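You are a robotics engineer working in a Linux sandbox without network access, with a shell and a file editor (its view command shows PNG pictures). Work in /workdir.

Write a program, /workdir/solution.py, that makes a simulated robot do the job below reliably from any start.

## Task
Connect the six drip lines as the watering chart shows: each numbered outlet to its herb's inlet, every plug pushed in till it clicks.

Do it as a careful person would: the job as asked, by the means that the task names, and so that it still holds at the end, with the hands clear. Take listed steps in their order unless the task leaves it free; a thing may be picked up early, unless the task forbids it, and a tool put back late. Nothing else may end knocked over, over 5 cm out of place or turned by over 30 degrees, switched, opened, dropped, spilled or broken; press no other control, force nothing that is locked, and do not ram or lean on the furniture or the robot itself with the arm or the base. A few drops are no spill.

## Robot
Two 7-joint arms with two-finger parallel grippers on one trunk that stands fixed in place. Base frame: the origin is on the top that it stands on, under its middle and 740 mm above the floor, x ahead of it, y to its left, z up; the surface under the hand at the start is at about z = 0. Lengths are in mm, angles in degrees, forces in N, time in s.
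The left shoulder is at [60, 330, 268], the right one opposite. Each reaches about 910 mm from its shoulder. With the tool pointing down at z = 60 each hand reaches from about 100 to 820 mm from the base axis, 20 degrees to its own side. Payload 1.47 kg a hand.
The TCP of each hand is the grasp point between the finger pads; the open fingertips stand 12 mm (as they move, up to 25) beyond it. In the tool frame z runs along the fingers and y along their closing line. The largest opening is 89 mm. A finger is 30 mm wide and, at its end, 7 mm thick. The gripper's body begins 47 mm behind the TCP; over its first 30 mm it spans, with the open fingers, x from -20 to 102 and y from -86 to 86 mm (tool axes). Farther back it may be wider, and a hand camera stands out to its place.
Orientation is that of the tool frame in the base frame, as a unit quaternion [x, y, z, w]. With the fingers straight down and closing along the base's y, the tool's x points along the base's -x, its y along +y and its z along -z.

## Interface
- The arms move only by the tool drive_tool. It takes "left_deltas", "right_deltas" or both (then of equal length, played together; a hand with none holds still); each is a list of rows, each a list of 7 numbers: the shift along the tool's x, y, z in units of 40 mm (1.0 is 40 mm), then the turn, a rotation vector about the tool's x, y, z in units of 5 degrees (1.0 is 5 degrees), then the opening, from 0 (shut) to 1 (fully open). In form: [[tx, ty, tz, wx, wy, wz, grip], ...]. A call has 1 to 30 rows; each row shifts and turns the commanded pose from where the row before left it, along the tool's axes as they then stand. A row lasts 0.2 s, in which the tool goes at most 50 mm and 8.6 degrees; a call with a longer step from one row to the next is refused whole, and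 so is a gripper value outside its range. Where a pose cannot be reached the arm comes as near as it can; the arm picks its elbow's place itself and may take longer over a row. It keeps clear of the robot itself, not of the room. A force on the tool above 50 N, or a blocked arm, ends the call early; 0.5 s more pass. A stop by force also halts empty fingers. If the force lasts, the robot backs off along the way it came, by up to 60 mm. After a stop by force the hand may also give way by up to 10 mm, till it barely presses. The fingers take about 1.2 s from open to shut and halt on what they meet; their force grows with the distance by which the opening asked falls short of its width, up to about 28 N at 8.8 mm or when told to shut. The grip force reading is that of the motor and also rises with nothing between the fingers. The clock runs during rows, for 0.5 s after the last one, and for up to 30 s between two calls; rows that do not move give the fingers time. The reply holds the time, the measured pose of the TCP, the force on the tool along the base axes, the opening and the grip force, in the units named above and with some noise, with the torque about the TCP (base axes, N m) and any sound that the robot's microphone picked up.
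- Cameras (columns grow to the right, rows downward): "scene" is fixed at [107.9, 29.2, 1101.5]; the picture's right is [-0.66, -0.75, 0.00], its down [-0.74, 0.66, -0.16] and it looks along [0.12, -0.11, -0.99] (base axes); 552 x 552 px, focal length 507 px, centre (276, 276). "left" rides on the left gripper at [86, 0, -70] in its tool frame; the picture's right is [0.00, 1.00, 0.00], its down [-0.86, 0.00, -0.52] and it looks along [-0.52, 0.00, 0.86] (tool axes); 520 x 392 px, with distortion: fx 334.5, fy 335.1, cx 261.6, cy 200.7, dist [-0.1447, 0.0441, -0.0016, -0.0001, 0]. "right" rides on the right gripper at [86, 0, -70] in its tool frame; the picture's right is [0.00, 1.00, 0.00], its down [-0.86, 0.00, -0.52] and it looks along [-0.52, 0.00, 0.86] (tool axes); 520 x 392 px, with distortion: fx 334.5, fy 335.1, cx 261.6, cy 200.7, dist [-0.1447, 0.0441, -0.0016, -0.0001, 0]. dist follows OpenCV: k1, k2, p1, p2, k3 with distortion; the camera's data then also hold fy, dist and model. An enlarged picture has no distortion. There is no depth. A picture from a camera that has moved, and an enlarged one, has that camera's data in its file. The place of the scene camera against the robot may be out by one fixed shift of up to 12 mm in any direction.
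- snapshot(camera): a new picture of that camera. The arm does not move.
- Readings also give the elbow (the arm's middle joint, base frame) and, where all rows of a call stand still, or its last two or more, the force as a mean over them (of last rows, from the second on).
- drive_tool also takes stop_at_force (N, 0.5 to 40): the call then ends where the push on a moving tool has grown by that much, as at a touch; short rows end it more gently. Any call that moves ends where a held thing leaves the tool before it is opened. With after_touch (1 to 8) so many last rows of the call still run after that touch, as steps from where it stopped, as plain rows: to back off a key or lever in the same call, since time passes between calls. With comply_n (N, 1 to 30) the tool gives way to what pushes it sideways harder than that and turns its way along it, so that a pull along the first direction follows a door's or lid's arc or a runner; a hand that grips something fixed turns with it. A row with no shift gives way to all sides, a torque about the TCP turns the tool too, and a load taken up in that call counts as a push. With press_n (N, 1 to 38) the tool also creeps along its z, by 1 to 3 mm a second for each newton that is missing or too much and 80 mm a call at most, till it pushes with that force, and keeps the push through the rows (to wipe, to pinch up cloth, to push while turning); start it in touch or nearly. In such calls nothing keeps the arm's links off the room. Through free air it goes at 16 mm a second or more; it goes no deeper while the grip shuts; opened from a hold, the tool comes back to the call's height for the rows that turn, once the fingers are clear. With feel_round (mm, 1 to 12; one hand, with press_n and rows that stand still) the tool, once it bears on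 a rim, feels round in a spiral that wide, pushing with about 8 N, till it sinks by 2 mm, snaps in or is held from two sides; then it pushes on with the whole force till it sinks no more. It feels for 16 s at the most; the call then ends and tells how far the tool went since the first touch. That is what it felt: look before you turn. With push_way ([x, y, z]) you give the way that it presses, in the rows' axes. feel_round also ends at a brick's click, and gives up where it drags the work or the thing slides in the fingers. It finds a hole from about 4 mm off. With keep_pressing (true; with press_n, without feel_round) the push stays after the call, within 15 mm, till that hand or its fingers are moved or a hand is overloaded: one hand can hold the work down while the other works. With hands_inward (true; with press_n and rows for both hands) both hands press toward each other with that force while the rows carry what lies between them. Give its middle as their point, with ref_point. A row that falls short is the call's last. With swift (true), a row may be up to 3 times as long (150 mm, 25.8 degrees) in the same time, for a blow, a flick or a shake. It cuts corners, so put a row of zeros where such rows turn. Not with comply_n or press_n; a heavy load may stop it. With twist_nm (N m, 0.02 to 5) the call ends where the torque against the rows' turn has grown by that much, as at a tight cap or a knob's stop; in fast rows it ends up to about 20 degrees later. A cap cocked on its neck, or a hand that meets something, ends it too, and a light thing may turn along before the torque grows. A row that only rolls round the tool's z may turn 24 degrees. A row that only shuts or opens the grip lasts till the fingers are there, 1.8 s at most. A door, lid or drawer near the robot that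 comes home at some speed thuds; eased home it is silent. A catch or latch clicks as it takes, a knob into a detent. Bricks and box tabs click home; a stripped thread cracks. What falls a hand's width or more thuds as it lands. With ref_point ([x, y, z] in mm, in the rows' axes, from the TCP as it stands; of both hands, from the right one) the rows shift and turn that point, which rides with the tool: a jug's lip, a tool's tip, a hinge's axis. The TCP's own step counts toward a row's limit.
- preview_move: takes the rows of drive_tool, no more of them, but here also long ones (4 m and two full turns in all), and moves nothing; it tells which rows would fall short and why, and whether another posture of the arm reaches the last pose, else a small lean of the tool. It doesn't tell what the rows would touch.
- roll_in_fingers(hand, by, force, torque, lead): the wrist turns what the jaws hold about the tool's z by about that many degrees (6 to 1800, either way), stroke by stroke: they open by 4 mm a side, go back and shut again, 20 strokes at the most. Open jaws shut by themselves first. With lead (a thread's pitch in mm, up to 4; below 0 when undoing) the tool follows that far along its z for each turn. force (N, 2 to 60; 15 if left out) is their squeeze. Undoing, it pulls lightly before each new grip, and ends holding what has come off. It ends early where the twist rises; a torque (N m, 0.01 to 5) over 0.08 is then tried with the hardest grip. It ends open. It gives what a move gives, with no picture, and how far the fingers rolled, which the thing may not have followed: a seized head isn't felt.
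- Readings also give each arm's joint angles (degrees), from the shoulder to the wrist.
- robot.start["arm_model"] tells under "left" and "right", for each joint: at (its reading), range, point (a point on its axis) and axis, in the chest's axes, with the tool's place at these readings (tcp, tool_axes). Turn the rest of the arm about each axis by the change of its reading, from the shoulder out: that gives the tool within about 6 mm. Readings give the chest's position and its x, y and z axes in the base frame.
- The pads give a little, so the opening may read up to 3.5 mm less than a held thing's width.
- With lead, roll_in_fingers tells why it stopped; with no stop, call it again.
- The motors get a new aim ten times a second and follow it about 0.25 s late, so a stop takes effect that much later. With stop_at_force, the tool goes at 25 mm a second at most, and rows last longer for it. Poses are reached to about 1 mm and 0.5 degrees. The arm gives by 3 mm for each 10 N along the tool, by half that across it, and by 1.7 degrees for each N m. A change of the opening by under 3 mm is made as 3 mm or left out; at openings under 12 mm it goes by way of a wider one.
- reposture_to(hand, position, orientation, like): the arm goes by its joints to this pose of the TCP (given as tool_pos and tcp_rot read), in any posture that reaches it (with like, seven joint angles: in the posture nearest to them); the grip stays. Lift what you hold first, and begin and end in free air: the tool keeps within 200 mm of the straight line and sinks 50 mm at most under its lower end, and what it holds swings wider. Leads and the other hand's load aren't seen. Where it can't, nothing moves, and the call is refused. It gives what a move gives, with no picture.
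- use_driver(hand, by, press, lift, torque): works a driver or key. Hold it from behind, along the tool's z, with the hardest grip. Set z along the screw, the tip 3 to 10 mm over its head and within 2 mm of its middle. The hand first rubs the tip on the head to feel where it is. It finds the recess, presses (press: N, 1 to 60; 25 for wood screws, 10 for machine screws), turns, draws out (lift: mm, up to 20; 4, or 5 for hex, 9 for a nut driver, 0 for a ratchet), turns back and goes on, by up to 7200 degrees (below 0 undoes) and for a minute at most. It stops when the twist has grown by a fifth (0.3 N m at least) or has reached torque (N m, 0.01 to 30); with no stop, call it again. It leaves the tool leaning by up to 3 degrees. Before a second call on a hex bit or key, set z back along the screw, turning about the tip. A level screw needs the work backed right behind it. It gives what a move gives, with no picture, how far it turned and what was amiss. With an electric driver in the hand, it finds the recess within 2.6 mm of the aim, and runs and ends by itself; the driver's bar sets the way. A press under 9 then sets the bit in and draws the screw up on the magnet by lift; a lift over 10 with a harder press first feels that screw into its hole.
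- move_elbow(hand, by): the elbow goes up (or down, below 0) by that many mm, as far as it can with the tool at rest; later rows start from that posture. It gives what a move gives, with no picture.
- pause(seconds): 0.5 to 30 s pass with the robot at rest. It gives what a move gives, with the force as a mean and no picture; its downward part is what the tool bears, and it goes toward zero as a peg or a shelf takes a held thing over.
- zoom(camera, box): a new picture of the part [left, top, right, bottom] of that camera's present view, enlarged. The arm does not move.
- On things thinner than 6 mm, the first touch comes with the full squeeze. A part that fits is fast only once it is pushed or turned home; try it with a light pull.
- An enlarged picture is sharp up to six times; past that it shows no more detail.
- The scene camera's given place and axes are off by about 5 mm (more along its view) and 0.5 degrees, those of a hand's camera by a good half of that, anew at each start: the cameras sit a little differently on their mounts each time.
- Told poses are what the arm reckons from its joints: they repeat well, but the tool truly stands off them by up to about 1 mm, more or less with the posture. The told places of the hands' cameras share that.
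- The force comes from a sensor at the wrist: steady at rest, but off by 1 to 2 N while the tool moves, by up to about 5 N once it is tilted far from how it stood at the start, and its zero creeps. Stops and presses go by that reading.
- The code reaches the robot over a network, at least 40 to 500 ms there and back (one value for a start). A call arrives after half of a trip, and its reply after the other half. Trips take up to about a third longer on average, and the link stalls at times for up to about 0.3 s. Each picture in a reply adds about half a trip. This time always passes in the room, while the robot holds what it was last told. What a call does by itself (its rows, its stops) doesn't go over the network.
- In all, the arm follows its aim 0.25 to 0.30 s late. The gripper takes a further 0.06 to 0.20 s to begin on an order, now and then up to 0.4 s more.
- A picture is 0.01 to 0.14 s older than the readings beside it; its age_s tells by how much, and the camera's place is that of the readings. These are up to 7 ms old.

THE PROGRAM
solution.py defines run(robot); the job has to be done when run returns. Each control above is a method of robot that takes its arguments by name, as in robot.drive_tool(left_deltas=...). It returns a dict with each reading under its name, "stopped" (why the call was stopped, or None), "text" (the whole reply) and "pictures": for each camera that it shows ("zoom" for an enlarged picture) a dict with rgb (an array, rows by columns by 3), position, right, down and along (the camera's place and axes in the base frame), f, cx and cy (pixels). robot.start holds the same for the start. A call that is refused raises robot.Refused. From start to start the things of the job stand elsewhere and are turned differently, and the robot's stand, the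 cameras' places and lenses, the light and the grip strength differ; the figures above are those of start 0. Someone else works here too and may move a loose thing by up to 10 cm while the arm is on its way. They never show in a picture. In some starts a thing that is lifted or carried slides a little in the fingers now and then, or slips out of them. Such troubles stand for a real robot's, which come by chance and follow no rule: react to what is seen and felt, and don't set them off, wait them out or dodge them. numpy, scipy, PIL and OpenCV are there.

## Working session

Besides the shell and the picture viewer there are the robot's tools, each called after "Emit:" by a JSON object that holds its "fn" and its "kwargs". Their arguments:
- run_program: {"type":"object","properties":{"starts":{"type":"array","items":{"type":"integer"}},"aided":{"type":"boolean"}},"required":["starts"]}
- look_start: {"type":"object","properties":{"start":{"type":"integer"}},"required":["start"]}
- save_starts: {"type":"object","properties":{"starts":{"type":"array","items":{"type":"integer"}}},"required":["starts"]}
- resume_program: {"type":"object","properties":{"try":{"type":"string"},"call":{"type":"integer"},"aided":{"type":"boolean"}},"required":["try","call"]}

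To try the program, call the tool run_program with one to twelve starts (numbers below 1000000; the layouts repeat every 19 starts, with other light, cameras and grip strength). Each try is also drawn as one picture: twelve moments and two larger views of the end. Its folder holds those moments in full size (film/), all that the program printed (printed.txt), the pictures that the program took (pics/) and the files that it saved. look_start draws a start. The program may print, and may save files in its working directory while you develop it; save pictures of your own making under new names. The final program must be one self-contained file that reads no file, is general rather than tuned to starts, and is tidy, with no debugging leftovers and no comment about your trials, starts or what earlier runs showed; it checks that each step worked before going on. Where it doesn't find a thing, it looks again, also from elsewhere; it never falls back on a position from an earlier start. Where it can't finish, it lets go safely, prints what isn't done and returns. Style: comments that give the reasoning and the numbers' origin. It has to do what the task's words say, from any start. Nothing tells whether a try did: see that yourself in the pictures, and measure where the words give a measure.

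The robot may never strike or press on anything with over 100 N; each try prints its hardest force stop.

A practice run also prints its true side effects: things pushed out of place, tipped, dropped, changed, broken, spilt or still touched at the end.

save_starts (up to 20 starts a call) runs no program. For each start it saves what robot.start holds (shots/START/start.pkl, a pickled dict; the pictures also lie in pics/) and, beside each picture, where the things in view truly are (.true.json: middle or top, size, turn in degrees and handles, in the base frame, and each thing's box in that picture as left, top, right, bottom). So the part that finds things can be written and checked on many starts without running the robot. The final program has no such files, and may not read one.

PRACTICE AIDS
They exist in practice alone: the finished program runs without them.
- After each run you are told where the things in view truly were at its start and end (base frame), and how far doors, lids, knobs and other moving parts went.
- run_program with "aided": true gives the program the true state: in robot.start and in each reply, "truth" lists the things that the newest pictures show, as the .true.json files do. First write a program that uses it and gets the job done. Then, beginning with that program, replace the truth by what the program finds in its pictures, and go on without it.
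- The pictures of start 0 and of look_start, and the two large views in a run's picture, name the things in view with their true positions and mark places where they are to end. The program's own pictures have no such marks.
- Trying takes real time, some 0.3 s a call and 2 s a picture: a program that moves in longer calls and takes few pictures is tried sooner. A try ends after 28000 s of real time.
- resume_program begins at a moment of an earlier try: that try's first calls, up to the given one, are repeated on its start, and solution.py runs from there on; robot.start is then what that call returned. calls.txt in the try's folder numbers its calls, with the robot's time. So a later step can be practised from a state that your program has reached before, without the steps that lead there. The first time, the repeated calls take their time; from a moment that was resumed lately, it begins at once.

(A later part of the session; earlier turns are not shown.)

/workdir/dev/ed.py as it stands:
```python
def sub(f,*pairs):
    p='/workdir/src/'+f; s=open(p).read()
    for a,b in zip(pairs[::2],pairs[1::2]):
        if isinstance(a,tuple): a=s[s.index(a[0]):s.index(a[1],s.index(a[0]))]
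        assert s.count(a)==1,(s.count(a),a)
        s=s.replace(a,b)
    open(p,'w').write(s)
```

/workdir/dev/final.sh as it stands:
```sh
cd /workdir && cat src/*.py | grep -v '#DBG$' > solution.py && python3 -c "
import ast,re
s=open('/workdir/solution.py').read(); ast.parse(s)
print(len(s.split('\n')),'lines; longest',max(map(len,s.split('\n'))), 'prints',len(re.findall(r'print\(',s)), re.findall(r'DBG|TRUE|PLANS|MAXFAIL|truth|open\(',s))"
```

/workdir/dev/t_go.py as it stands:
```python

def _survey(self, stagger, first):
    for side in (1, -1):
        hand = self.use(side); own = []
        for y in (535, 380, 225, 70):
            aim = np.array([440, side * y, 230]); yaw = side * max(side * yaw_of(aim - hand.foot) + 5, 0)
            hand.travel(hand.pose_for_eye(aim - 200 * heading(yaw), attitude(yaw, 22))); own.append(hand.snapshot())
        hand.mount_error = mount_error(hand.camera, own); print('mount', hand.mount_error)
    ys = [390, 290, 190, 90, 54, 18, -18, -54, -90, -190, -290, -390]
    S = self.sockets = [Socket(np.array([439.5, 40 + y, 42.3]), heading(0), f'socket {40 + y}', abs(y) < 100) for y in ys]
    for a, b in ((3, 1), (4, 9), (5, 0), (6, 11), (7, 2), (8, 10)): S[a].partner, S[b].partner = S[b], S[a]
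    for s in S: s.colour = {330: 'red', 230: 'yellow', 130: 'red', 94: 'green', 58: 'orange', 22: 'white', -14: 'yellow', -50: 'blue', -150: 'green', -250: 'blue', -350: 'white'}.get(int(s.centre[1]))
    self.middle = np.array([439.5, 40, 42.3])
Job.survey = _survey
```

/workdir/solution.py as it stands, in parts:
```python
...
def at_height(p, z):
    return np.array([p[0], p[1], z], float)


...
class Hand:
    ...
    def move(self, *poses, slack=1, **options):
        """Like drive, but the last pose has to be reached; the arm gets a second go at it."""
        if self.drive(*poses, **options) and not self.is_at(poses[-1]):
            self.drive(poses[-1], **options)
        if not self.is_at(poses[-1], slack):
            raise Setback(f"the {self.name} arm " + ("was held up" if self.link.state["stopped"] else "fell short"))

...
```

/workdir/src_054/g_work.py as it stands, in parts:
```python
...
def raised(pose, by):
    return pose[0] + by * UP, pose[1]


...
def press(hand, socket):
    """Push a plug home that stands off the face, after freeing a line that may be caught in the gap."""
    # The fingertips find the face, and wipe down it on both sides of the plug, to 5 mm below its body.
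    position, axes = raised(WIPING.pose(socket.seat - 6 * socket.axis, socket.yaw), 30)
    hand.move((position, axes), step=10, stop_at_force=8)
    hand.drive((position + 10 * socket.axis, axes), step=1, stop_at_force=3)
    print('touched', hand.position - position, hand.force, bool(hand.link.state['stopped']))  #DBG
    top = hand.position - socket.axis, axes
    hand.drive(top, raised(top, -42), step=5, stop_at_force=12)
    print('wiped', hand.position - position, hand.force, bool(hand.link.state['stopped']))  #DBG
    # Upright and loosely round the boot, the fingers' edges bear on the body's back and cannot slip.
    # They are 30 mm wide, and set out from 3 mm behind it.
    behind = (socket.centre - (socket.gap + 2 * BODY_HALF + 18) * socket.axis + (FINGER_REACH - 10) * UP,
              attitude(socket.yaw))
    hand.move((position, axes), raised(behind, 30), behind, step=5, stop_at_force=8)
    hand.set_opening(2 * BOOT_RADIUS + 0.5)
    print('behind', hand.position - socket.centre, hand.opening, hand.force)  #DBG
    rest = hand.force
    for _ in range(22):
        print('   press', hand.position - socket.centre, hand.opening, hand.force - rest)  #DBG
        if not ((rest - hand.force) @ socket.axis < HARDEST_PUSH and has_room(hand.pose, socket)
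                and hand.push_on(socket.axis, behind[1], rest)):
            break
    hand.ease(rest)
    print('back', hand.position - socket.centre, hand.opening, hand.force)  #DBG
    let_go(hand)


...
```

```bash
cd /workdir && python3 - <<'EOF'
exec(open('/workdir/dev/ed.py').read())
sub('g_work.py', '''    hand.move((position, axes), raised(behind, 30), behind, step=5, stop_at_force=8)
''', '''    try:
        hand.move((position, axes), raised(behind, 30), behind, step=5, stop_at_force=8)
    except Setback:
        # A line lies across the boot. So the fingers come down at the face once more, and sweep it back.
        print('sweep', hand.position - behind[0], hand.force)  #DBG
        hand.move(raised(behind, 30), (position, axes), top, (at_height(top[0], behind[0][2]), axes), behind,
                  step=5, stop_at_force=12)
''')
EOF
grep -n -E "^(TILT|FINGER_REACH|HEEL|PLAY|FIRM_PUSH|GRIPPED_PUSH|HARDEST_PUSH|FLUSH|BOOT|BODY|NOSE|CATCH|MOUTH)" src/a_head.py
sh dev/build.sh && echo 40 | python3 dev/mkgo.py 430:orange 330:red 230:yellow 130:red 94:green 58:orange 22:white -14:yellow -50:blue -150:green -250:blue -350:white && cat dev/t_go.py >> solution.py; cat dev/multi.py; python3 dev/multi.py 2 054_start158:627 054_start158:643 054_start158:663 054_start158:699
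```

```text
30:FINGER_REACH = 25.0        # from the TCP to the tips when nearly shut
31:HEEL = np.array([14.4, 0.0, FINGER_REACH])         # the tips' corner on the camera's side
52:BODY_HALF = 13.0
53:BODY_RADIUS = 8.08         # to a corner; 14 mm across the flats
54:NOSE = 12.0
55:BOOT, BOOT_RADIUS = 10.0, 4.5
66:TILT = 7.0
68:PLAY = 4.8                                         # by so much the fingers open wider than the body
79:MOUTH, CATCH = 2.8, 8.1    # how deep the nose seems to be when it bears on the socket's rim, and on the catch
81:FIRM_PUSH = 15.0           # a plug's friction in its socket is 5 to 15 N
82:GRIPPED_PUSH = 26.0        # by now a plug slides back through the fingers, even in a strong grip
83:HARDEST_PUSH = 36.0        # plugs take up to about 35 N, and the arm stops at 50
undefined set() set()
unused set()
long [] lines 1757
# dev/multi.py cols RUN:call ...
exec(open('/workdir/dev/lg.py').read())
cols=int(sys.argv[1]); ims=[]; C={}
for a in sys.argv[2:]:
    r,i=a.split(':'); i=int(i); L=C[r]=C.get(r) or getlog(r)
    while not L[i][2].get('pictures'): i-=1
    im=cv2.resize(np.ascontiguousarray(pic(L[i])['rgb'][::-1,::-1]),(440,332)); cv2.putText(im,f'{r} {i}',(3,14),0,0.5,(255,0,255),1); ims.append(im)
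save('a.png',grid(ims,cols))
```

View /workdir/pics/a.png

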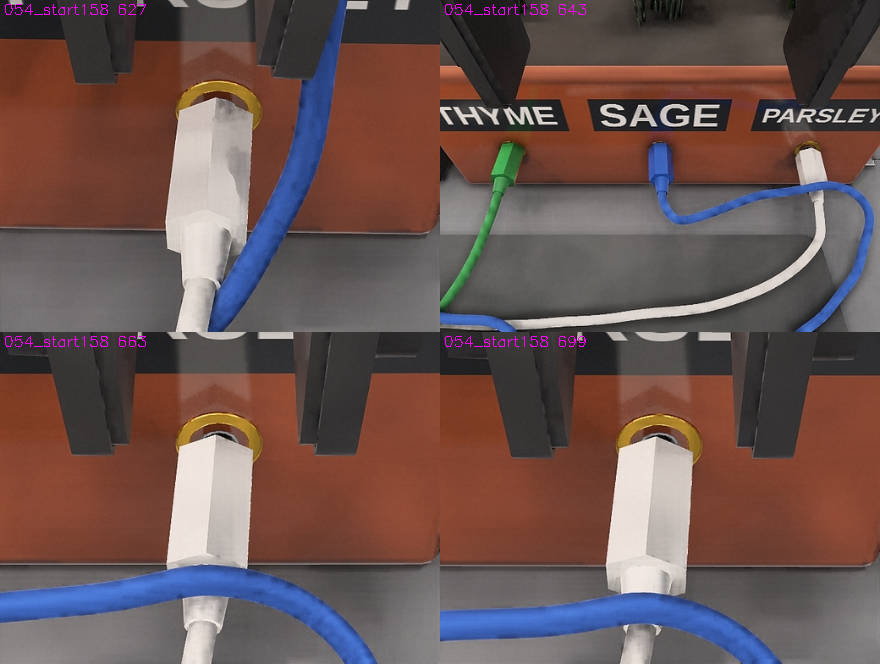

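Emit:
{"fn": "resume_program", "kwargs": {"try": "054_start158", "call": 633, "aided": true}}

```text
start 158: the program ran to its end; ended at 1160 s after 59 calls; force stops 0; side effects: none; picture: runs/055_start158/film.png
truly, at the start (base frame, mm): red drip line middle [205.0, 5.0, 5.0]; red plug middle [205.0, 312.0, 9.0], turned -113.0 degrees; red plug middle [205.0, -302.0, 9.0], turned -46.0 degrees; blue drip line middle [228.0, 92.0, 5.0]; blue plug middle [236.0, 399.0, 9.0], turned -141.0 degrees; blue plug middle [220.0, -215.0, 9.0], turned -97.0 degrees; yellow drip line middle [266.0, -12.0, 5.0]; yellow plug middle [279.0, 295.0, 9.0], turned -43.0 degrees; yellow plug middle [254.0, -319.0, 9.0], turned -112.0 degrees; green drip line middle [301.0, 66.0, 5.0]; green plug middle [306.0, 373.0, 9.0], turned -77.0 degrees; green plug middle [296.0, -241.0, 9.0], turned -79.0 degrees; orange drip line middle [330.0, -5.0, 5.0]; orange plug middle [321.0, 302.0, 9.0], turned -39.0 degrees; orange plug middle [340.0, -312.0, 9.0], turned -108.0 degrees; white drip line middle [359.0, 62.0, 5.0]
truly, at the end (base frame, mm): red drip line middle [278.0, 208.0, 19.0]; red plug middle [428.0, 330.0, 42.0], turned 8.0 degrees; red plug middle [428.0, 130.0, 42.0], turned -51.0 degrees; blue drip line middle [353.0, -237.0, 26.0]; blue plug middle [428.0, -50.0, 42.0], turned -147.0 degrees; blue plug middle [428.0, -251.0, 42.0], turned 92.0 degrees; yellow drip line middle [302.0, 50.0, 23.0]; yellow plug middle [428.0, 230.0, 42.0], turned -89.0 degrees; yellow plug middle [428.0, -14.0, 42.0], turned -103.0 degrees; green drip line middle [320.0, 33.0, 19.0]; green plug middle [428.0, 94.0, 42.0], turned -89.0 degrees; green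 plug middle [428.0, -150.0, 42.0], turned -90.0 degrees; orange drip line middle [329.0, 205.0, 31.0]; orange plug middle [428.0, 429.0, 42.0], turned 93.0 degrees; orange plug middle [428.0, 58.0, 42.0], turned -46.0 degrees; white drip line middle [339.0, -125.0, 26.0]
```

```bash
cd /workdir && tail -60 runs/055_start158/printed.txt | cut -c1-170
```

```text
[13] mount [ 1.3 -1.1  1.8]
[22] mount [ 0.1 -2.8 -0.7]
[25] seated? socket 430 orange [ 1.6 -1.3  0.9] clarity 2.67 gap -2.6 0.2 edge 0.7
[25] seated? socket 330 red [ 2.1 -0.7  0.2] clarity 3.02 gap -2.4 9.9 edge 0.5
[25] seated? socket 230 yellow [ 1.7 -0.7  1.9] clarity 3.46 gap -3.6 0.0 edge 1.6
[27] seated? socket 130 red [ 1.1 -1.5  2.4] clarity 3.33 gap -3.6 0.0 edge 2.0
[27] seated? socket 94 green [ 1.5 -0.8  0.9] clarity 3.10 gap -2.5 0.5 edge 2.3
[27] seated? socket 58 orange [ 1.  -0.6  2.6] clarity 3.49 gap -3.8 0.0 edge 2.0
[30] seated? socket 22 white [0.9 0.4 0.8] clarity 3.87 gap -1.5 0.4 edge 2.2
[30] seated? socket -14 yellow [0.5 0.2 2. ] clarity 3.66 gap -2.8 0.0 edge 0.9
[30] seated? socket -50 blue [ 1.7 -0.1 -0.3] clarity 3.30 gap -1.3 0.8 edge 2.0
[32] seated? socket -150 green [ 2.1  0.9 -1.4] clarity 3.23 gap -1.1 0.0 edge 0.8
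[32] seated? socket -250 blue [ 1.1 -0.9 -0.3] clarity 3.33 gap -0.7 9.9 edge 0.6
[32] seated? socket -350 white [-3.5  1.4 -1.5] clarity 3.71 gap 4.1 5.0 edge 1.1
[34] seated? socket -350 white [-4.4  1.4 -0.6] clarity 3.92 gap 4.8 5.5 edge 2.6
[36] touched [ 2.8  0.1 -0.2] [-0.1 -0.1  0.6] True
[37] wiped [  2.2  -0.6 -41.7] [0.2 0.2 0.6] False
[38] sweep [-0.1  1.1  9.4] [-1.7  1.4  3.6]
[40] behind [-50.3  -0.1  13.5] 10.4 [0.4 2.6 0.3]
[40]    press [-50.3  -0.1  13.5] 10.4 [0. 0. 0.]
[41]    press [-47.2  -0.4  14.1] 10.4 [-0.4 -1.3  0.3]
[42]    press [-45.3  -0.5  14.2] 10.0 [-2.1 -0.4  0.4]
[43]    press [-45.1  -0.6  13.9] 10.4 [-5.6 -1.1  3.1]
[44]    press [-44.9  -0.7  13.6] 10.4 [-9.3  0.2  2.8]
[45]    press [-44.7  -0.8  13.5] 10.4 [-16.9  -0.7   7.8]
[46]    press [-44.7  -1.1  13.4] 10.4 [-18.4   0.4   4.5]
[47]    press [-44.7  -0.9  13.4] 10.4 [-23.8  -0.4   5.7]
[48]    press [-44.7  -1.   13.4] 10.4 [-25.2  -0.8   4.6]
[49]    press [-43.9  -1.1  13.7] 10.4 [-30.4  -0.4   5.9]
[50] heard snap
[50]    press [-40.2  -1.1  15.7] 10.4 [-26.1  -1.4   3. ]
[51]    press [-40.1  -1.   15.8] 10.4 [-31.9   0.2   7. ]
[52]    press [-40.   -1.2  15.9] 10.4 [-33.8   0.8   3.9]
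[53]    press [-39.9  -1.   16.1] 10.4 [-36.2  -1.1   4.3]
[55] back [-42.2  -1.4  22.3] 8.5 [-1.4  2.6 -1.8]
[58] seated? socket -350 white [ 0.6  0.7 -0.2] clarity 4.29 gap -0.2 0.4 edge 2.2
[59] All six lines are connected as the chart shows.
                                                                                                                                                                          
```

```bash
cd /workdir && sh dev/final.sh && cp -r src src_056 && cp solution.py solution_056.py && md5sum solution.py && tail -5 solution.py
```

```text
1758 lines; longest 119 prints 6 []
7cff803ff7e196fbdea5a856fe54def2  solution.py
        print("Not done: the sockets or the chart could not be made out, so no line is connected.")
    elif undone:
        print(f"Not done: no plug is home in {', '.join(undone)}.")
    else:
        print("All six lines are connected as the chart shows.")
```

Emit:
{"fn": "run_program", "kwargs": {"starts": [181,182,183,184,185,186,187,188,189,190,191,192]}}

```text
start 181: the program ran to its end; ended at 1000 s after 571 calls; force stops 0; side effects: none; picture: runs/056_start181/film.png
truly, at the start (base frame, mm): red drip line middle [208.0, -142.0, 5.0]; red plug middle [213.0, 165.0, 9.0], turned -99.0 degrees; red plug middle [203.0, -449.0, 9.0], turned -47.0 degrees; blue drip line middle [231.0, -68.0, 5.0]; blue plug middle [224.0, 239.0, 9.0], turned -132.0 degrees; blue plug middle [237.0, -375.0, 9.0], turned -96.0 degrees; yellow drip line middle [273.0, -160.0, 5.0]; yellow plug middle [271.0, 147.0, 9.0], turned -41.0 degrees; yellow plug middle [274.0, -467.0, 9.0], turned -109.0 degrees; green drip line middle [292.0, -84.0, 5.0]; green plug middle [292.0, 224.0, 9.0], turned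 -76.0 degrees; green plug middle [292.0, -391.0, 9.0], turned -78.0 degrees; orange drip line middle [328.0, -87.0, 5.0]; orange plug middle [330.0, 220.0, 9.0], turned -41.0 degrees; orange plug middle [327.0, -394.0, 9.0], turned -114.0 degrees; white drip line middle [370.0, -75.0, 5.0]
truly, at the end (base frame, mm): red drip line middle [280.0, -49.0, 21.0]; red plug middle [428.0, 80.0, 42.0], turned 89.0 degrees; red plug middle [428.0, -164.0, 42.0], turned 57.0 degrees; blue drip line middle [296.0, 50.0, 25.0]; blue plug middle [428.0, 180.0, 42.0], turned 87.0 degrees; blue plug middle [428.0, -20.0, 42.0], turned 83.0 degrees; yellow drip line middle [297.0, 79.0, 22.0]; yellow plug middle [428.0, 280.0, 42.0], turned -168.0 degrees; yellow plug middle [428.0, -92.0, 42.0], turned -119.0 degrees; green drip line middle [321.0, -222.0, 24.0]; green plug middle [428.0, -200.0, 42.0], turned 70.0 degrees; green plug middle [428.0, -400.0, 42.0], turned -91.0 degrees; orange drip line middle [306.0, -164.0, 23.0]; orange plug middle [428.0, -56.0, 42.0], turned -37.0 degrees; orange plug middle [428.0, -300.0, 42.0], turned 87.0 degrees; white drip line middle [327.0, -282.0, 28.0]
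All six lines are connected as the chart shows.

start 182: the program ran to its end; ended at 1151 s after 597 calls; force stops 0; side effects: none; picture: runs/056_start182/film.png
truly, at the start (base frame, mm): red drip line middle [205.0, 5.0, 5.0]; red plug middle [205.0, 312.0, 9.0], turned -107.0 degrees; red plug middle [205.0, -302.0, 9.0], turned -46.0 degrees; blue drip line middle [227.0, 83.0, 5.0]; blue plug middle [223.0, 390.0, 9.0], turned -139.0 degrees; blue plug middle [232.0, -224.0, 9.0], turned -95.0 degrees; yellow drip line middle [273.0, -1.0, 5.0]; yellow plug middle [262.0, 306.0, 9.0], turned -39.0 degrees; yellow plug middle [284.0, -308.0, 9.0], turned -108.0 degrees; green drip line middle [308.0, 87.0, 5.0]; green plug middle [313.0, 395.0, 9.0], turned -77.0 degrees; green plug middle [303.0, -220.0, 9.0], turned -79.0 degrees; orange drip line middle [347.0, -2.0, 5.0]; orange plug middle [343.0, 305.0, 9.0], turned -40.0 degrees; orange plug middle [350.0, -309.0, 9.0], turned -109.0 degrees; white drip line middle [364.0, 82.0, 5.0]
truly, at the end (base frame, mm): red drip line middle [279.0, 206.0, 18.0]; red plug middle [428.0, 330.0, 42.0], turned 69.0 degrees; red plug middle [428.0, 130.0, 42.0], turned -73.0 degrees; blue drip line middle [281.0, -124.0, 18.0]; blue plug middle [428.0, -50.0, 42.0], turned 113.0 degrees; blue plug middle [428.0, -250.0, 42.0], turned 90.0 degrees; yellow drip line middle [304.0, 48.0, 23.0]; yellow plug middle [428.0, 230.0, 42.0], turned -89.0 degrees; yellow plug middle [428.0, -14.0, 42.0], turned -139.0 degrees; green drip line middle [327.0, 46.0, 21.0]; green plug middle [428.0, 94.0, 42.0], turned 30.0 degrees; green plug middle [428.0, -150.0, 42.0], turned -90.0 degrees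; orange drip line middle [339.0, 204.0, 30.0]; orange plug middle [428.0, 430.0, 42.0], turned 91.0 degrees; orange plug middle [428.0, 58.0, 42.0], turned 44.0 degrees; white drip line middle [344.0, -121.0, 26.0]
All six lines are connected as the chart shows.

start 183: the program ran to its end; ended at 1305 s after 731 calls; force stops 0; side effects: none; picture: runs/056_start183/film.png
truly, at the start (base frame, mm): red drip line middle [217.0, -108.0, 5.0]; red plug middle [197.0, 198.0, 9.0], turned -105.0 degrees; red plug middle [232.0, -415.0, 9.0], turned -32.0 degrees; blue drip line middle [239.0, -3.0, 7.0]; blue plug middle [210.0, 300.0, 9.0], turned -123.0 degrees; blue plug middle [347.0, -280.0, 9.0], turned -50.0 degrees; yellow drip line middle [261.0, -69.0, 5.0]; yellow plug middle [251.0, 238.0, 9.0], turned -43.0 degrees; yellow plug middle [271.0, -376.0, 9.0], turned -103.0 degrees; green drip line middle [299.0, -23.0, 5.0]; green plug middle [295.0, 284.0, 9.0], turned -72.0 degrees; green plug middle [295.0, -330.0, 9.0], turned -74.0 degrees; orange drip line middle [323.0, -102.0, 5.0]; orange plug middle [342.0, 205.0, 9.0], turned -50.0 degrees; orange plug middle [304.0, -408.0, 9.0], turned -93.0 degrees; white drip line middle [367.0, -25.0, 5.0]
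truly, at the end (base frame, mm): red drip line middle [315.0, -200.0, 38.0]; red plug middle [428.0, -150.0, 42.0], turned 157.0 degrees; red plug middle [427.0, -350.0, 42.0], turned 91.0 degrees; blue drip line middle [310.0, -64.0, 26.0]; blue plug middle [428.0, -5.0, 42.0], turned -92.0 degrees; blue plug middle [428.0, -250.0, 42.0], turned -91.0 degrees; yellow drip line middle [278.0, 112.0, 22.0]; yellow plug middle [428.0, 230.0, 42.0], turned -90.0 degrees; yellow plug middle [428.0, 30.0, 42.0], turned -151.0 degrees; green drip line middle [323.0, 101.0, 19.0]; green plug middle [428.0, 330.0, 42.0], turned -86.0 degrees; green plug middle [428.0, -42.0, 42.0], turned 60.0 degrees; orange drip line middle [335.0, -61.0, 21.0]; orange plug middle [428.0, 130.0, 42.0], turned -136.0 degrees; orange plug middle [428.0, -114.0, 42.0], turned -144.0 degrees; white drip line middle [333.0, -228.0, 28.0]
Trying again: the fingers find no room at the white plug.
All six lines are connected as the chart shows.

start 184: the program ran to its end; ended at 1276 s after 668 calls; force stops 0; side effects: none; picture: runs/056_start184/film.png
truly, at the start (base frame, mm): red drip line middle [205.0, 5.0, 5.0]; red plug middle [205.0, 312.0, 9.0], turned -113.0 degrees; red plug middle [205.0, -302.0, 9.0], turned -46.0 degrees; blue drip line middle [257.0, 89.0, 5.0]; blue plug middle [266.0, 396.0, 9.0], turned -133.0 degrees; blue plug middle [248.0, -218.0, 9.0], turned -102.0 degrees; yellow drip line middle [278.0, -1.0, 5.0]; yellow plug middle [290.0, 305.0, 9.0], turned -50.0 degrees; yellow plug middle [283.0, -308.0, 9.0], turned -103.0 degrees; green drip line middle [318.0, 87.0, 5.0]; green plug middle [317.0, 394.0, 9.0], turned -59.0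 degrees; green plug middle [319.0, -220.0, 9.0], turned -74.0 degrees; orange drip line middle [337.0, 9.0, 5.0]; orange plug middle [329.0, 316.0, 9.0], turned -40.0 degrees; orange plug middle [345.0, -298.0, 9.0], turned -111.0 degrees; white drip line middle [357.0, 83.0, 5.0]
truly, at the end (base frame, mm): red drip line middle [317.0, 149.0, 39.0]; red plug middle [428.0, 330.0, 42.0], turned 91.0 degrees; red plug middle [428.0, 130.0, 42.0], turned 77.0 degrees; blue drip line middle [327.0, -63.0, 37.0]; blue plug middle [428.0, -50.0, 42.0], turned 97.0 degrees; blue plug middle [427.0, -249.0, 42.0], turned 88.0 degrees; yellow drip line middle [299.0, 58.0, 21.0]; yellow plug middle [428.0, 230.0, 42.0], turned -89.0 degrees; yellow plug middle [428.0, -14.0, 42.0], turned -118.0 degrees; green drip line middle [320.0, -2.0, 37.0]; green plug middle [427.0, 93.0, 42.0], turned 3.0 degrees; green plug middle [428.0, -150.0, 42.0], turned 88.0 degrees; orange drip line middle [338.0, 197.0, 28.0]; orange plug middle [428.0, 429.0, 42.0], turned 92.0 degrees; orange plug middle [428.0, 58.0, 42.0], turned 88.0 degrees; white drip line middle [337.0, -132.0, 24.0]
Trying again: the fingers find no room at the white plug.
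All six lines are connected as the chart shows.

start 185: the program ran to its end; ended at 1233 s after 668 calls; force stops 0; side effects: none; picture: runs/056_start185/film.png
truly, at the start (base frame, mm): red drip line middle [212.0, -94.0, 5.0]; red plug middle [205.0, 214.0, 9.0], turned -104.0 degrees; red plug middle [219.0, -401.0, 9.0], turned -41.0 degrees; blue drip line middle [232.0, -11.0, 5.0]; blue plug middle [242.0, 296.0, 9.0], turned -134.0 degrees; blue plug middle [225.0, -318.0, 9.0], turned -99.0 degrees; yellow drip line middle [270.0, -108.0, 5.0]; yellow plug middle [263.0, 199.0, 9.0], turned -39.0 degrees; yellow plug middle [277.0, -415.0, 9.0], turned -114.0 degrees; green drip line middle [309.0, -18.0, 5.0]; green plug middle [301.0, 289.0, 9.0], turned -79.0 degrees; green plug middle [317.0, -325.0, 9.0], turned -72.0 degrees; orange drip line middle [333.0, -109.0, 5.0]; orange plug middle [328.0, 198.0, 9.0], turned -41.0 degrees; orange plug middle [337.0, -416.0, 9.0], turned -112.0 degrees; white drip line middle [362.0, -37.0, 5.0]
truly, at the end (base frame, mm): red drip line middle [291.0, 86.0, 23.0]; red plug middle [428.0, 230.0, 42.0], turned 90.0 degrees; red plug middle [428.0, 30.0, 42.0], turned 88.0 degrees; blue drip line middle [342.0, -156.0, 31.0]; blue plug middle [428.0, -150.0, 42.0], turned 99.0 degrees; blue plug middle [428.0, -350.0, 42.0], turned 89.0 degrees; yellow drip line middle [309.0, -56.0, 18.0]; yellow plug middle [428.0, 130.0, 42.0], turned -89.0 degrees; yellow plug middle [428.0, -114.0, 42.0], turned -132.0 degrees; green drip line middle [313.0, -85.0, 26.0]; green plug middle [428.0, -6.0, 42.0], turned -25.0 degrees; green plug middle [428.0, -250.0, 42.0], turned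 -88.0 degrees; orange drip line middle [346.0, 90.0, 27.0]; orange plug middle [428.0, 329.0, 42.0], turned 92.0 degrees; orange plug middle [428.0, -42.0, 42.0], turned 135.0 degrees; white drip line middle [350.0, -216.0, 22.0]
Trying again: the fingers find no room at the yellow plug.
All six lines are connected as the chart shows.

start 186: the program ran to its end; ended at 1397 s after 704 calls; force stops 0; side effects: none; picture: runs/056_start186/film.png
truly, at the start (base frame, mm): red drip line middle [205.0, 24.0, 5.0]; red plug middle [204.0, 331.0, 9.0], turned -107.0 degrees; red plug middle [205.0, -284.0, 9.0], turned 87.0 degrees; blue drip line middle [238.0, 75.0, 5.0]; blue plug middle [238.0, 382.0, 9.0], turned -136.0 degrees; blue plug middle [238.0, -232.0, 9.0], turned -38.0 degrees; yellow drip line middle [279.0, -12.0, 5.0]; yellow plug middle [270.0, 294.0, 9.0], turned -43.0 degrees; yellow plug middle [300.0, -318.0, 9.0], turned -75.0 degrees; green drip line middle [291.0, 51.0, 7.0]; green plug middle [206.0, -234.0, 17.0], turned 116.0 degrees; orange drip line middle [347.0, -5.0, 5.0]; white drip line middle [359.0, 67.0, 7.0]; white plug middle [366.0, 374.0, 9.0], turned -143.0 degrees; white plug middle [334.0, -239.0, 9.0], turned -99.0 degrees
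truly, at the end (base frame, mm): red drip line middle [281.0, 200.0, 20.0]; blue drip line middle [285.0, -119.0, 19.0]; blue plug middle [428.0, -250.0, 41.0], turned 91.0 degrees; yellow drip line middle [303.0, 51.0, 22.0]; green drip line middle [318.0, 24.0, 23.0]; green plug middle [428.0, -150.0, 42.0], turned -89.0 degrees; orange drip line middle [341.0, 195.0, 30.0]; orange plug middle [428.0, 429.0, 42.0], turned 92.0 degrees; white drip line middle [337.0, -114.0, 31.0]; white plug middle [428.0, -349.0, 42.0], turned 88.0 degrees; centre rod middle [220.0, 734.0, 97.0], turned -90.0 degrees; seed cone middle [305.0, 724.0, 19.0], turned -90.0 degrees
All six lines are connected as the chart shows.

start 187: the program ran to its end; ended at 1320 s after 739 calls; force stops 2, the hardest at 50 N; side effects: none; picture: runs/056_start187/film.png
truly, at the start (base frame, mm): red drip line middle [203.0, -107.0, 5.0]; red plug middle [201.0, 200.0, 9.0], turned -105.0 degrees; red plug middle [204.0, -414.0, 9.0], turned -52.0 degrees; blue drip line middle [228.0, -25.0, 5.0]; blue plug middle [221.0, 283.0, 9.0], turned -137.0 degrees; blue plug middle [235.0, -332.0, 9.0], turned -60.0 degrees; yellow drip line middle [279.0, -98.0, 5.0]; yellow plug middle [274.0, 208.0, 9.0], turned -42.0 degrees; yellow plug middle [308.0, -402.0, 9.0], turned -85.0 degrees; green drip line middle [279.0, -6.0, 7.0]; green plug middle [285.0, 298.0, 9.0], turned -29.0 degrees; green plug middle [192.0, -290.0, 9.0], turned -122.0 degrees; orange drip line middle [326.0, -99.0, 5.0]; orange plug middle [319.0, 208.0, 9.0], turned -60.0 degrees; orange plug middle [332.0, -406.0, 9.0], turned -102.0 degrees; white drip line middle [350.0, -22.0, 5.0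]
truly, at the end (base frame, mm): red drip line middle [283.0, 100.0, 20.0]; red plug middle [428.0, 230.0, 42.0], turned 89.0 degrees; red plug middle [428.0, 30.0, 42.0], turned 58.0 degrees; blue drip line middle [283.0, -218.0, 19.0]; blue plug middle [428.0, -150.0, 42.0], turned 101.0 degrees; blue plug middle [428.0, -350.0, 42.0], turned 90.0 degrees; yellow drip line middle [308.0, -55.0, 20.0]; yellow plug middle [428.0, 130.0, 42.0], turned -88.0 degrees; yellow plug middle [428.0, -114.0, 42.0], turned -129.0 degrees; green drip line middle [322.0, -54.0, 22.0]; green plug middle [428.0, -6.0, 42.0], turned -59.0 degrees; green plug middle [428.0, -250.0, 42.0], turned -90.0 degrees; orange drip line middle [337.0, 106.0, 31.0]; orange plug middle [428.0, 330.0, 42.0], turned 92.0 degrees; orange plug middle [428.0, -42.0, 42.0], turned 9.0 degrees; white drip line middle [340.0, -221.0, 28.0]
Trying again: the fingers came down on a plug.
All six lines are connected as the chart shows.

start 188: the program ran to its end; ended at 1132 s after 632 calls; force stops 0; side effects: none; picture: runs/056_start188/film.png
truly, at the start (base frame, mm): red drip line middle [203.0, -53.0, 5.0]; red plug middle [203.0, 254.0, 9.0], turned -105.0 degrees; red plug middle [204.0, -360.0, 9.0], turned -45.0 degrees; blue drip line middle [239.0, -23.0, 5.0]; blue plug middle [238.0, 284.0, 9.0], turned -136.0 degrees; blue plug middle [239.0, -330.0, 9.0], turned -100.0 degrees; yellow drip line middle [268.0, -108.0, 5.0]; yellow plug middle [269.0, 199.0, 9.0], turned -44.0 degrees; yellow plug middle [268.0, -415.0, 9.0], turned -112.0 degrees; green drip line middle [323.0, -28.0, 5.0]; green plug middle [330.0, 279.0, 9.0], turned -74.0 degrees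; green plug middle [315.0, -335.0, 9.0], turned -75.0 degrees; orange drip line middle [351.0, -111.0, 5.0]; orange plug middle [340.0, 196.0, 9.0], turned -40.0 degrees; orange plug middle [364.0, -418.0, 9.0], turned -157.0 degrees; white drip line middle [370.0, -25.0, 5.0]
truly, at the end (base frame, mm): red drip line middle [287.0, 93.0, 19.0]; red plug middle [428.0, 230.0, 41.0], turned 87.0 degrees; red plug middle [428.0, 30.0, 42.0], turned -69.0 degrees; blue drip line middle [281.0, -223.0, 18.0]; blue plug middle [428.0, -150.0, 42.0], turned 104.0 degrees; blue plug middle [428.0, -350.0, 42.0], turned 90.0 degrees; yellow drip line middle [297.0, -44.0, 21.0]; yellow plug middle [428.0, 130.0, 42.0], turned -90.0 degrees; yellow plug middle [428.0, -115.0, 42.0], turned -118.0 degrees; green drip line middle [327.0, -63.0, 20.0]; green plug middle [428.0, -6.0, 42.0], turned -60.0 degrees; green plug middle [428.0, -250.0, 42.0], turned -90.0 degrees; orange drip line middle [340.0, 103.0, 29.0]; orange plug middle [428.0, 329.0, 42.0], turned 92.0 degrees; orange plug middle [428.0, -42.0, 42.0], turned 122.0 degrees; white drip line middle [341.0, -225.0, 29.0]
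All six lines are connected as the chart shows.

start 189: the program ran to its end; ended at 1035 s after 565 calls; force stops 0; side effects: none; picture: runs/056_start189/film.png
truly, at the start (base frame, mm): red drip line middle [205.0, -195.0, 5.0]; red plug middle [205.0, 112.0, 9.0], turned -113.0 degrees; red plug middle [205.0, -502.0, 9.0], turned -46.0 degrees; blue drip line middle [246.0, -117.0, 5.0]; blue plug middle [252.0, 190.0, 9.0], turned -124.0 degrees; blue plug middle [240.0, -424.0, 9.0], turned -95.0 degrees; yellow drip line middle [266.0, -208.0, 5.0]; yellow plug middle [262.0, 98.0, 9.0], turned -43.0 degrees; yellow plug middle [276.0, -515.0, 9.0], turned -104.0 degrees; green drip line middle [311.0, -122.0, 5.0]; green plug middle [326.0, 184.0, 9.0], turned -73.0 degrees; green plug middle [295.0, -429.0, 9.0], turned -66.0 degrees; orange drip line middle [346.0, -206.0, 5.0]; orange plug middle [340.0, 101.0, 9.0], turned -22.0 degrees; orange plug middle [355.0, -513.0, 9.0], turned -94.0 degrees; white drip line middle [373.0, -127.0, 5.0]
truly, at the end (base frame, mm): red drip line middle [279.0, 9.0, 21.0]; red plug middle [428.0, 130.0, 42.0], turned 90.0 degrees; red plug middle [428.0, -70.0, 42.0], turned 78.0 degrees; blue drip line middle [294.0, -306.0, 19.0]; blue plug middle [428.0, -250.0, 42.0], turned 104.0 degrees; blue plug middle [428.0, -450.0, 42.0], turned 89.0 degrees; yellow drip line middle [294.0, -137.0, 20.0]; yellow plug middle [428.0, 30.0, 42.0], turned -90.0 degrees; yellow plug middle [428.0, -214.0, 42.0], turned -113.0 degrees; green drip line middle [326.0, -160.0, 21.0]; green plug middle [428.0, -106.0, 42.0], turned 87.0 degrees; green plug middle [428.0, -350.0, 42.0], turned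 -90.0 degrees; orange drip line middle [321.0, 11.0, 31.0]; orange plug middle [428.0, 229.0, 41.0], turned 88.0 degrees; orange plug middle [428.0, -142.0, 42.0], turned 102.0 degrees; white drip line middle [341.0, -324.0, 28.0]
All six lines are connected as the chart shows.

start 190: the program ran to its end; ended at 1199 s after 591 calls; force stops 0; side effects: none; picture: runs/056_start190/film.png
truly, at the start (base frame, mm): red drip line middle [236.0, -199.0, 5.0]; red plug middle [254.0, 107.0, 9.0], turned -3.0 degrees; red plug middle [223.0, -506.0, 9.0], turned -117.0 degrees; blue drip line middle [207.0, -108.0, 5.0]; blue plug middle [212.0, 199.0, 9.0], turned -57.0 degrees; blue plug middle [213.0, -414.0, 9.0], turned -117.0 degrees; yellow drip line middle [277.0, -196.0, 7.0]; yellow plug middle [271.0, 110.0, 9.0], turned 2.0 degrees; yellow plug middle [278.0, -503.0, 9.0], turned -177.0 degrees; green drip line middle [282.0, -135.0, 8.0]; green plug middle [288.0, 172.0, 9.0], turned -1.0 degrees; green plug middle [236.0, -437.0, 9.0], turned 169.0 degrees; orange drip line middle [335.0, -197.0, 5.0]; orange plug middle [328.0, 110.0, 9.0], turned -69.0 degrees; orange plug middle [342.0, -504.0, 9.0], turned -93.0 degrees; white drip line middle [348.0, -113.0, 5.0]
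truly, at the end (base frame, mm): red drip line middle [284.0, -1.0, 19.0]; red plug middle [428.0, 130.0, 42.0], turned 90.0 degrees; red plug middle [428.0, -70.0, 42.0], turned 68.0 degrees; blue drip line middle [275.0, -338.0, 20.0]; blue plug middle [428.0, -250.0, 42.0], turned -175.0 degrees; blue plug middle [428.0, -450.0, 42.0], turned 154.0 degrees; yellow drip line middle [309.0, -127.0, 20.0]; yellow plug middle [428.0, 30.0, 42.0], turned -92.0 degrees; yellow plug middle [428.0, -214.0, 42.0], turned -89.0 degrees; green drip line middle [315.0, -168.0, 23.0]; green plug middle [428.0, -106.0, 42.0], turned -91.0 degrees; green plug middle [428.0, -350.0, 42.0], turned -90.0 degrees; orange drip line middle [328.0, 6.0, 32.0]; orange plug middle [428.0, 230.0, 42.0], turned 90.0 degrees; orange plug middle [428.0, -142.0, 42.0], turned 79.0 degrees; white drip line middle [337.0, -325.0, 29.0]
All six lines are connected as the chart shows.

start 191: the program ran to its end; ended at 1310 s after 681 calls; force stops 1, the hardest at 50 N; side effects: none; picture: runs/056_start191/film.png
truly, at the start (base frame, mm): red drip line middle [224.0, -111.0, 5.0]; red plug middle [213.0, 195.0, 9.0], turned -105.0 degrees; red plug middle [236.0, -418.0, 9.0], turned -56.0 degrees; blue drip line middle [224.0, -26.0, 6.0]; blue plug middle [237.0, 281.0, 9.0], turned -126.0 degrees; blue plug middle [217.0, -332.0, 9.0], turned -143.0 degrees; yellow drip line middle [267.0, -101.0, 5.0]; yellow plug middle [265.0, 206.0, 9.0], turned -41.0 degrees; yellow plug middle [270.0, -408.0, 9.0], turned -125.0 degrees; green drip line middle [303.0, -13.0, 5.0]; green plug middle [307.0, 293.0, 9.0], turned -55.0 degrees; green plug middle [255.0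, -313.0, 9.0], turned -112.0 degrees; orange drip line middle [324.0, -109.0, 5.0]; orange plug middle [328.0, 198.0, 9.0], turned -42.0 degrees; orange plug middle [317.0, -416.0, 9.0], turned -97.0 degrees; white drip line middle [370.0, -26.0, 5.0]
truly, at the end (base frame, mm): red drip line middle [285.0, 95.0, 20.0]; red plug middle [428.0, 230.0, 42.0], turned 90.0 degrees; red plug middle [428.0, 30.0, 42.0], turned 71.0 degrees; blue drip line middle [278.0, -228.0, 18.0]; blue plug middle [428.0, -150.0, 42.0], turned 175.0 degrees; blue plug middle [428.0, -350.0, 42.0], turned 94.0 degrees; yellow drip line middle [295.0, -40.0, 21.0]; yellow plug middle [428.0, 130.0, 42.0], turned -90.0 degrees; yellow plug middle [428.0, -115.0, 42.0], turned -132.0 degrees; green drip line middle [325.0, -57.0, 20.0]; green plug middle [428.0, -6.0, 42.0], turned -61.0 degrees; green plug middle [428.0, -250.0, 42.0], turned -90.0 degrees; orange drip line middle [334.0, 108.0, 33.0]; orange plug middle [428.0, 330.0, 43.0], turned 91.0 degrees; orange plug middle [428.0, -42.0, 42.0], turned 85.0 degrees; white drip line middle [342.0, -223.0, 26.0]
Trying again: the fingers find no room at the green plug.
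All six lines are connected as the chart shows.

start 192: the program ran to its end; ended at 1318 s after 740 calls; force stops 0; side effects: none; picture: runs/056_start192/film.png
truly, at the start (base frame, mm): red drip line middle [205.0, -13.0, 5.0]; red plug middle [207.0, 294.0, 9.0], turned -98.0 degrees; red plug middle [203.0, -320.0, 9.0], turned -46.0 degrees; blue drip line middle [221.0, 69.0, 5.0]; blue plug middle [221.0, -238.0, 9.0], turned -97.0 degrees; yellow drip line middle [264.0, 0.0, 5.0]; yellow plug middle [265.0, 307.0, 9.0], turned -41.0 degrees; yellow plug middle [264.0, -307.0, 9.0], turned -113.0 degrees; green drip line middle [299.0, 55.0, 5.0]; green plug middle [297.0, 362.0, 9.0], turned -73.0 degrees; green plug middle [301.0, -252.0, 9.0], turned 89.0 degrees; orange drip line middle [346.0, -7.0, 6.0]; orange plug middle [334.0, 299.0, 9.0], turned -22.0 degrees; orange plug middle [369.0, -313.0, 9.0], turned -143.0 degrees; white drip line middle [344.0, 91.0, 6.0]; white plug middle [348.0, 398.0, 9.0], turned -74.0 degrees
truly, at the end (base frame, mm): red drip line middle [283.0, 198.0, 20.0]; red plug middle [428.0, 330.0, 42.0], turned 88.0 degrees; red plug middle [428.0, 130.0, 42.0], turned 88.0 degrees; blue drip line middle [278.0, -131.0, 18.0]; blue plug middle [428.0, -50.0, 43.0], turned -168.0 degrees; blue plug middle [428.0, -250.0, 41.0], turned 91.0 degrees; yellow drip line middle [286.0, 75.0, 19.0]; yellow plug middle [428.0, 230.0, 42.0], turned -89.0 degrees; yellow plug middle [428.0, -14.0, 42.0], turned -117.0 degrees; green drip line middle [308.0, 33.0, 20.0]; green plug middle [428.0, 95.0, 42.0], turned -41.0 degrees; green plug middle [428.0, -150.0, 42.0], turned -91.0 degrees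; orange drip line middle [326.0, 199.0, 30.0]; orange plug middle [428.0, 429.0, 43.0], turned 92.0 degrees; orange plug middle [428.0, 58.0, 42.0], turned -53.0 degrees; white drip line middle [336.0, -114.0, 29.0]
All six lines are connected as the chart shows.
```

```bash
cd /workdir && cat dev/ends.py && python3 dev/ends.py a.png 056_start181 056_start182 056_start183 056_start184 && python3 dev/ends.py b.png 056_start185 056_start186 056_start187 056_start188 && python3 dev/ends.py c.png 056_start189 056_start190 056_start191 056_start192; for s in 187 191; do grep -n -i -E "limit|force stop|50" runs/056_start$s/calls.txt | grep -i -E "limit|stop" | cut -c1-260 | head; done; ls runs/056_start187; head -c 600 runs/056_start187/calls.txt
```

```text
# dev/ends.py OUT RUN...: chart and the last four zooms of each run
import sys,glob,os,cv2,numpy as np
rows=[]
for run in sys.argv[2:]:
    key=lambda f:int(os.path.basename(f).split('_')[0])
    Z=sorted(glob.glob(f'/workdir/runs/{run}/pics/*_zoom.png'),key=key)
    S=[f for f in sorted(glob.glob(f'/workdir/runs/{run}/pics/*.png'),key=key) if key(f)<key(Z[0])]
    ims=[cv2.resize(cv2.imread(f),(347,261),interpolation=cv2.INTER_AREA) for f in [S[-1]]+Z[-4:]]
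    r=np.hstack(ims); cv2.putText(r,run[-3:],(3,250),0,0.8,(255,0,255),2); rows.append(r)
cv2.imwrite('/workdir/pics/'+sys.argv[1],np.vstack(rows))
calls.txt
film
film.png
pics
printed.txt
solution.py
1 0.1 s snapshot
2 0.3 s snapshot
3 1.9 s drive_tool
4 3.6 s drive_tool
5 7.5 s drive_tool
6 10.6 s drive_tool
7 10.7 s snapshot
8 13.1 s drive_tool
9 13.2 s snapshot
10 15.6 s drive_tool
11 15.8 s snapshot
12 18.2 s drive_tool
13 18.3 s snapshot
14 23.0 s drive_tool
15 26.8 s drive_tool
16 26.9 s snapshot
17 29.3 s drive_tool
18 29.4 s snapshot
19 31.8 s drive_tool
20 32.0 s snapshot
21 34.3 s drive_tool
22 34.5 s snapshot
23 43.6 s drive_tool
24 43.7 s snapshot
25 45.5 s drive_tool
26 50.0 s drive_tool
27 50.1 s zoom
28 50.3 s zoom
29 52.9 s drive_tool
30 55.4 s drive_tool
31 55.6 s zoom
32 
```

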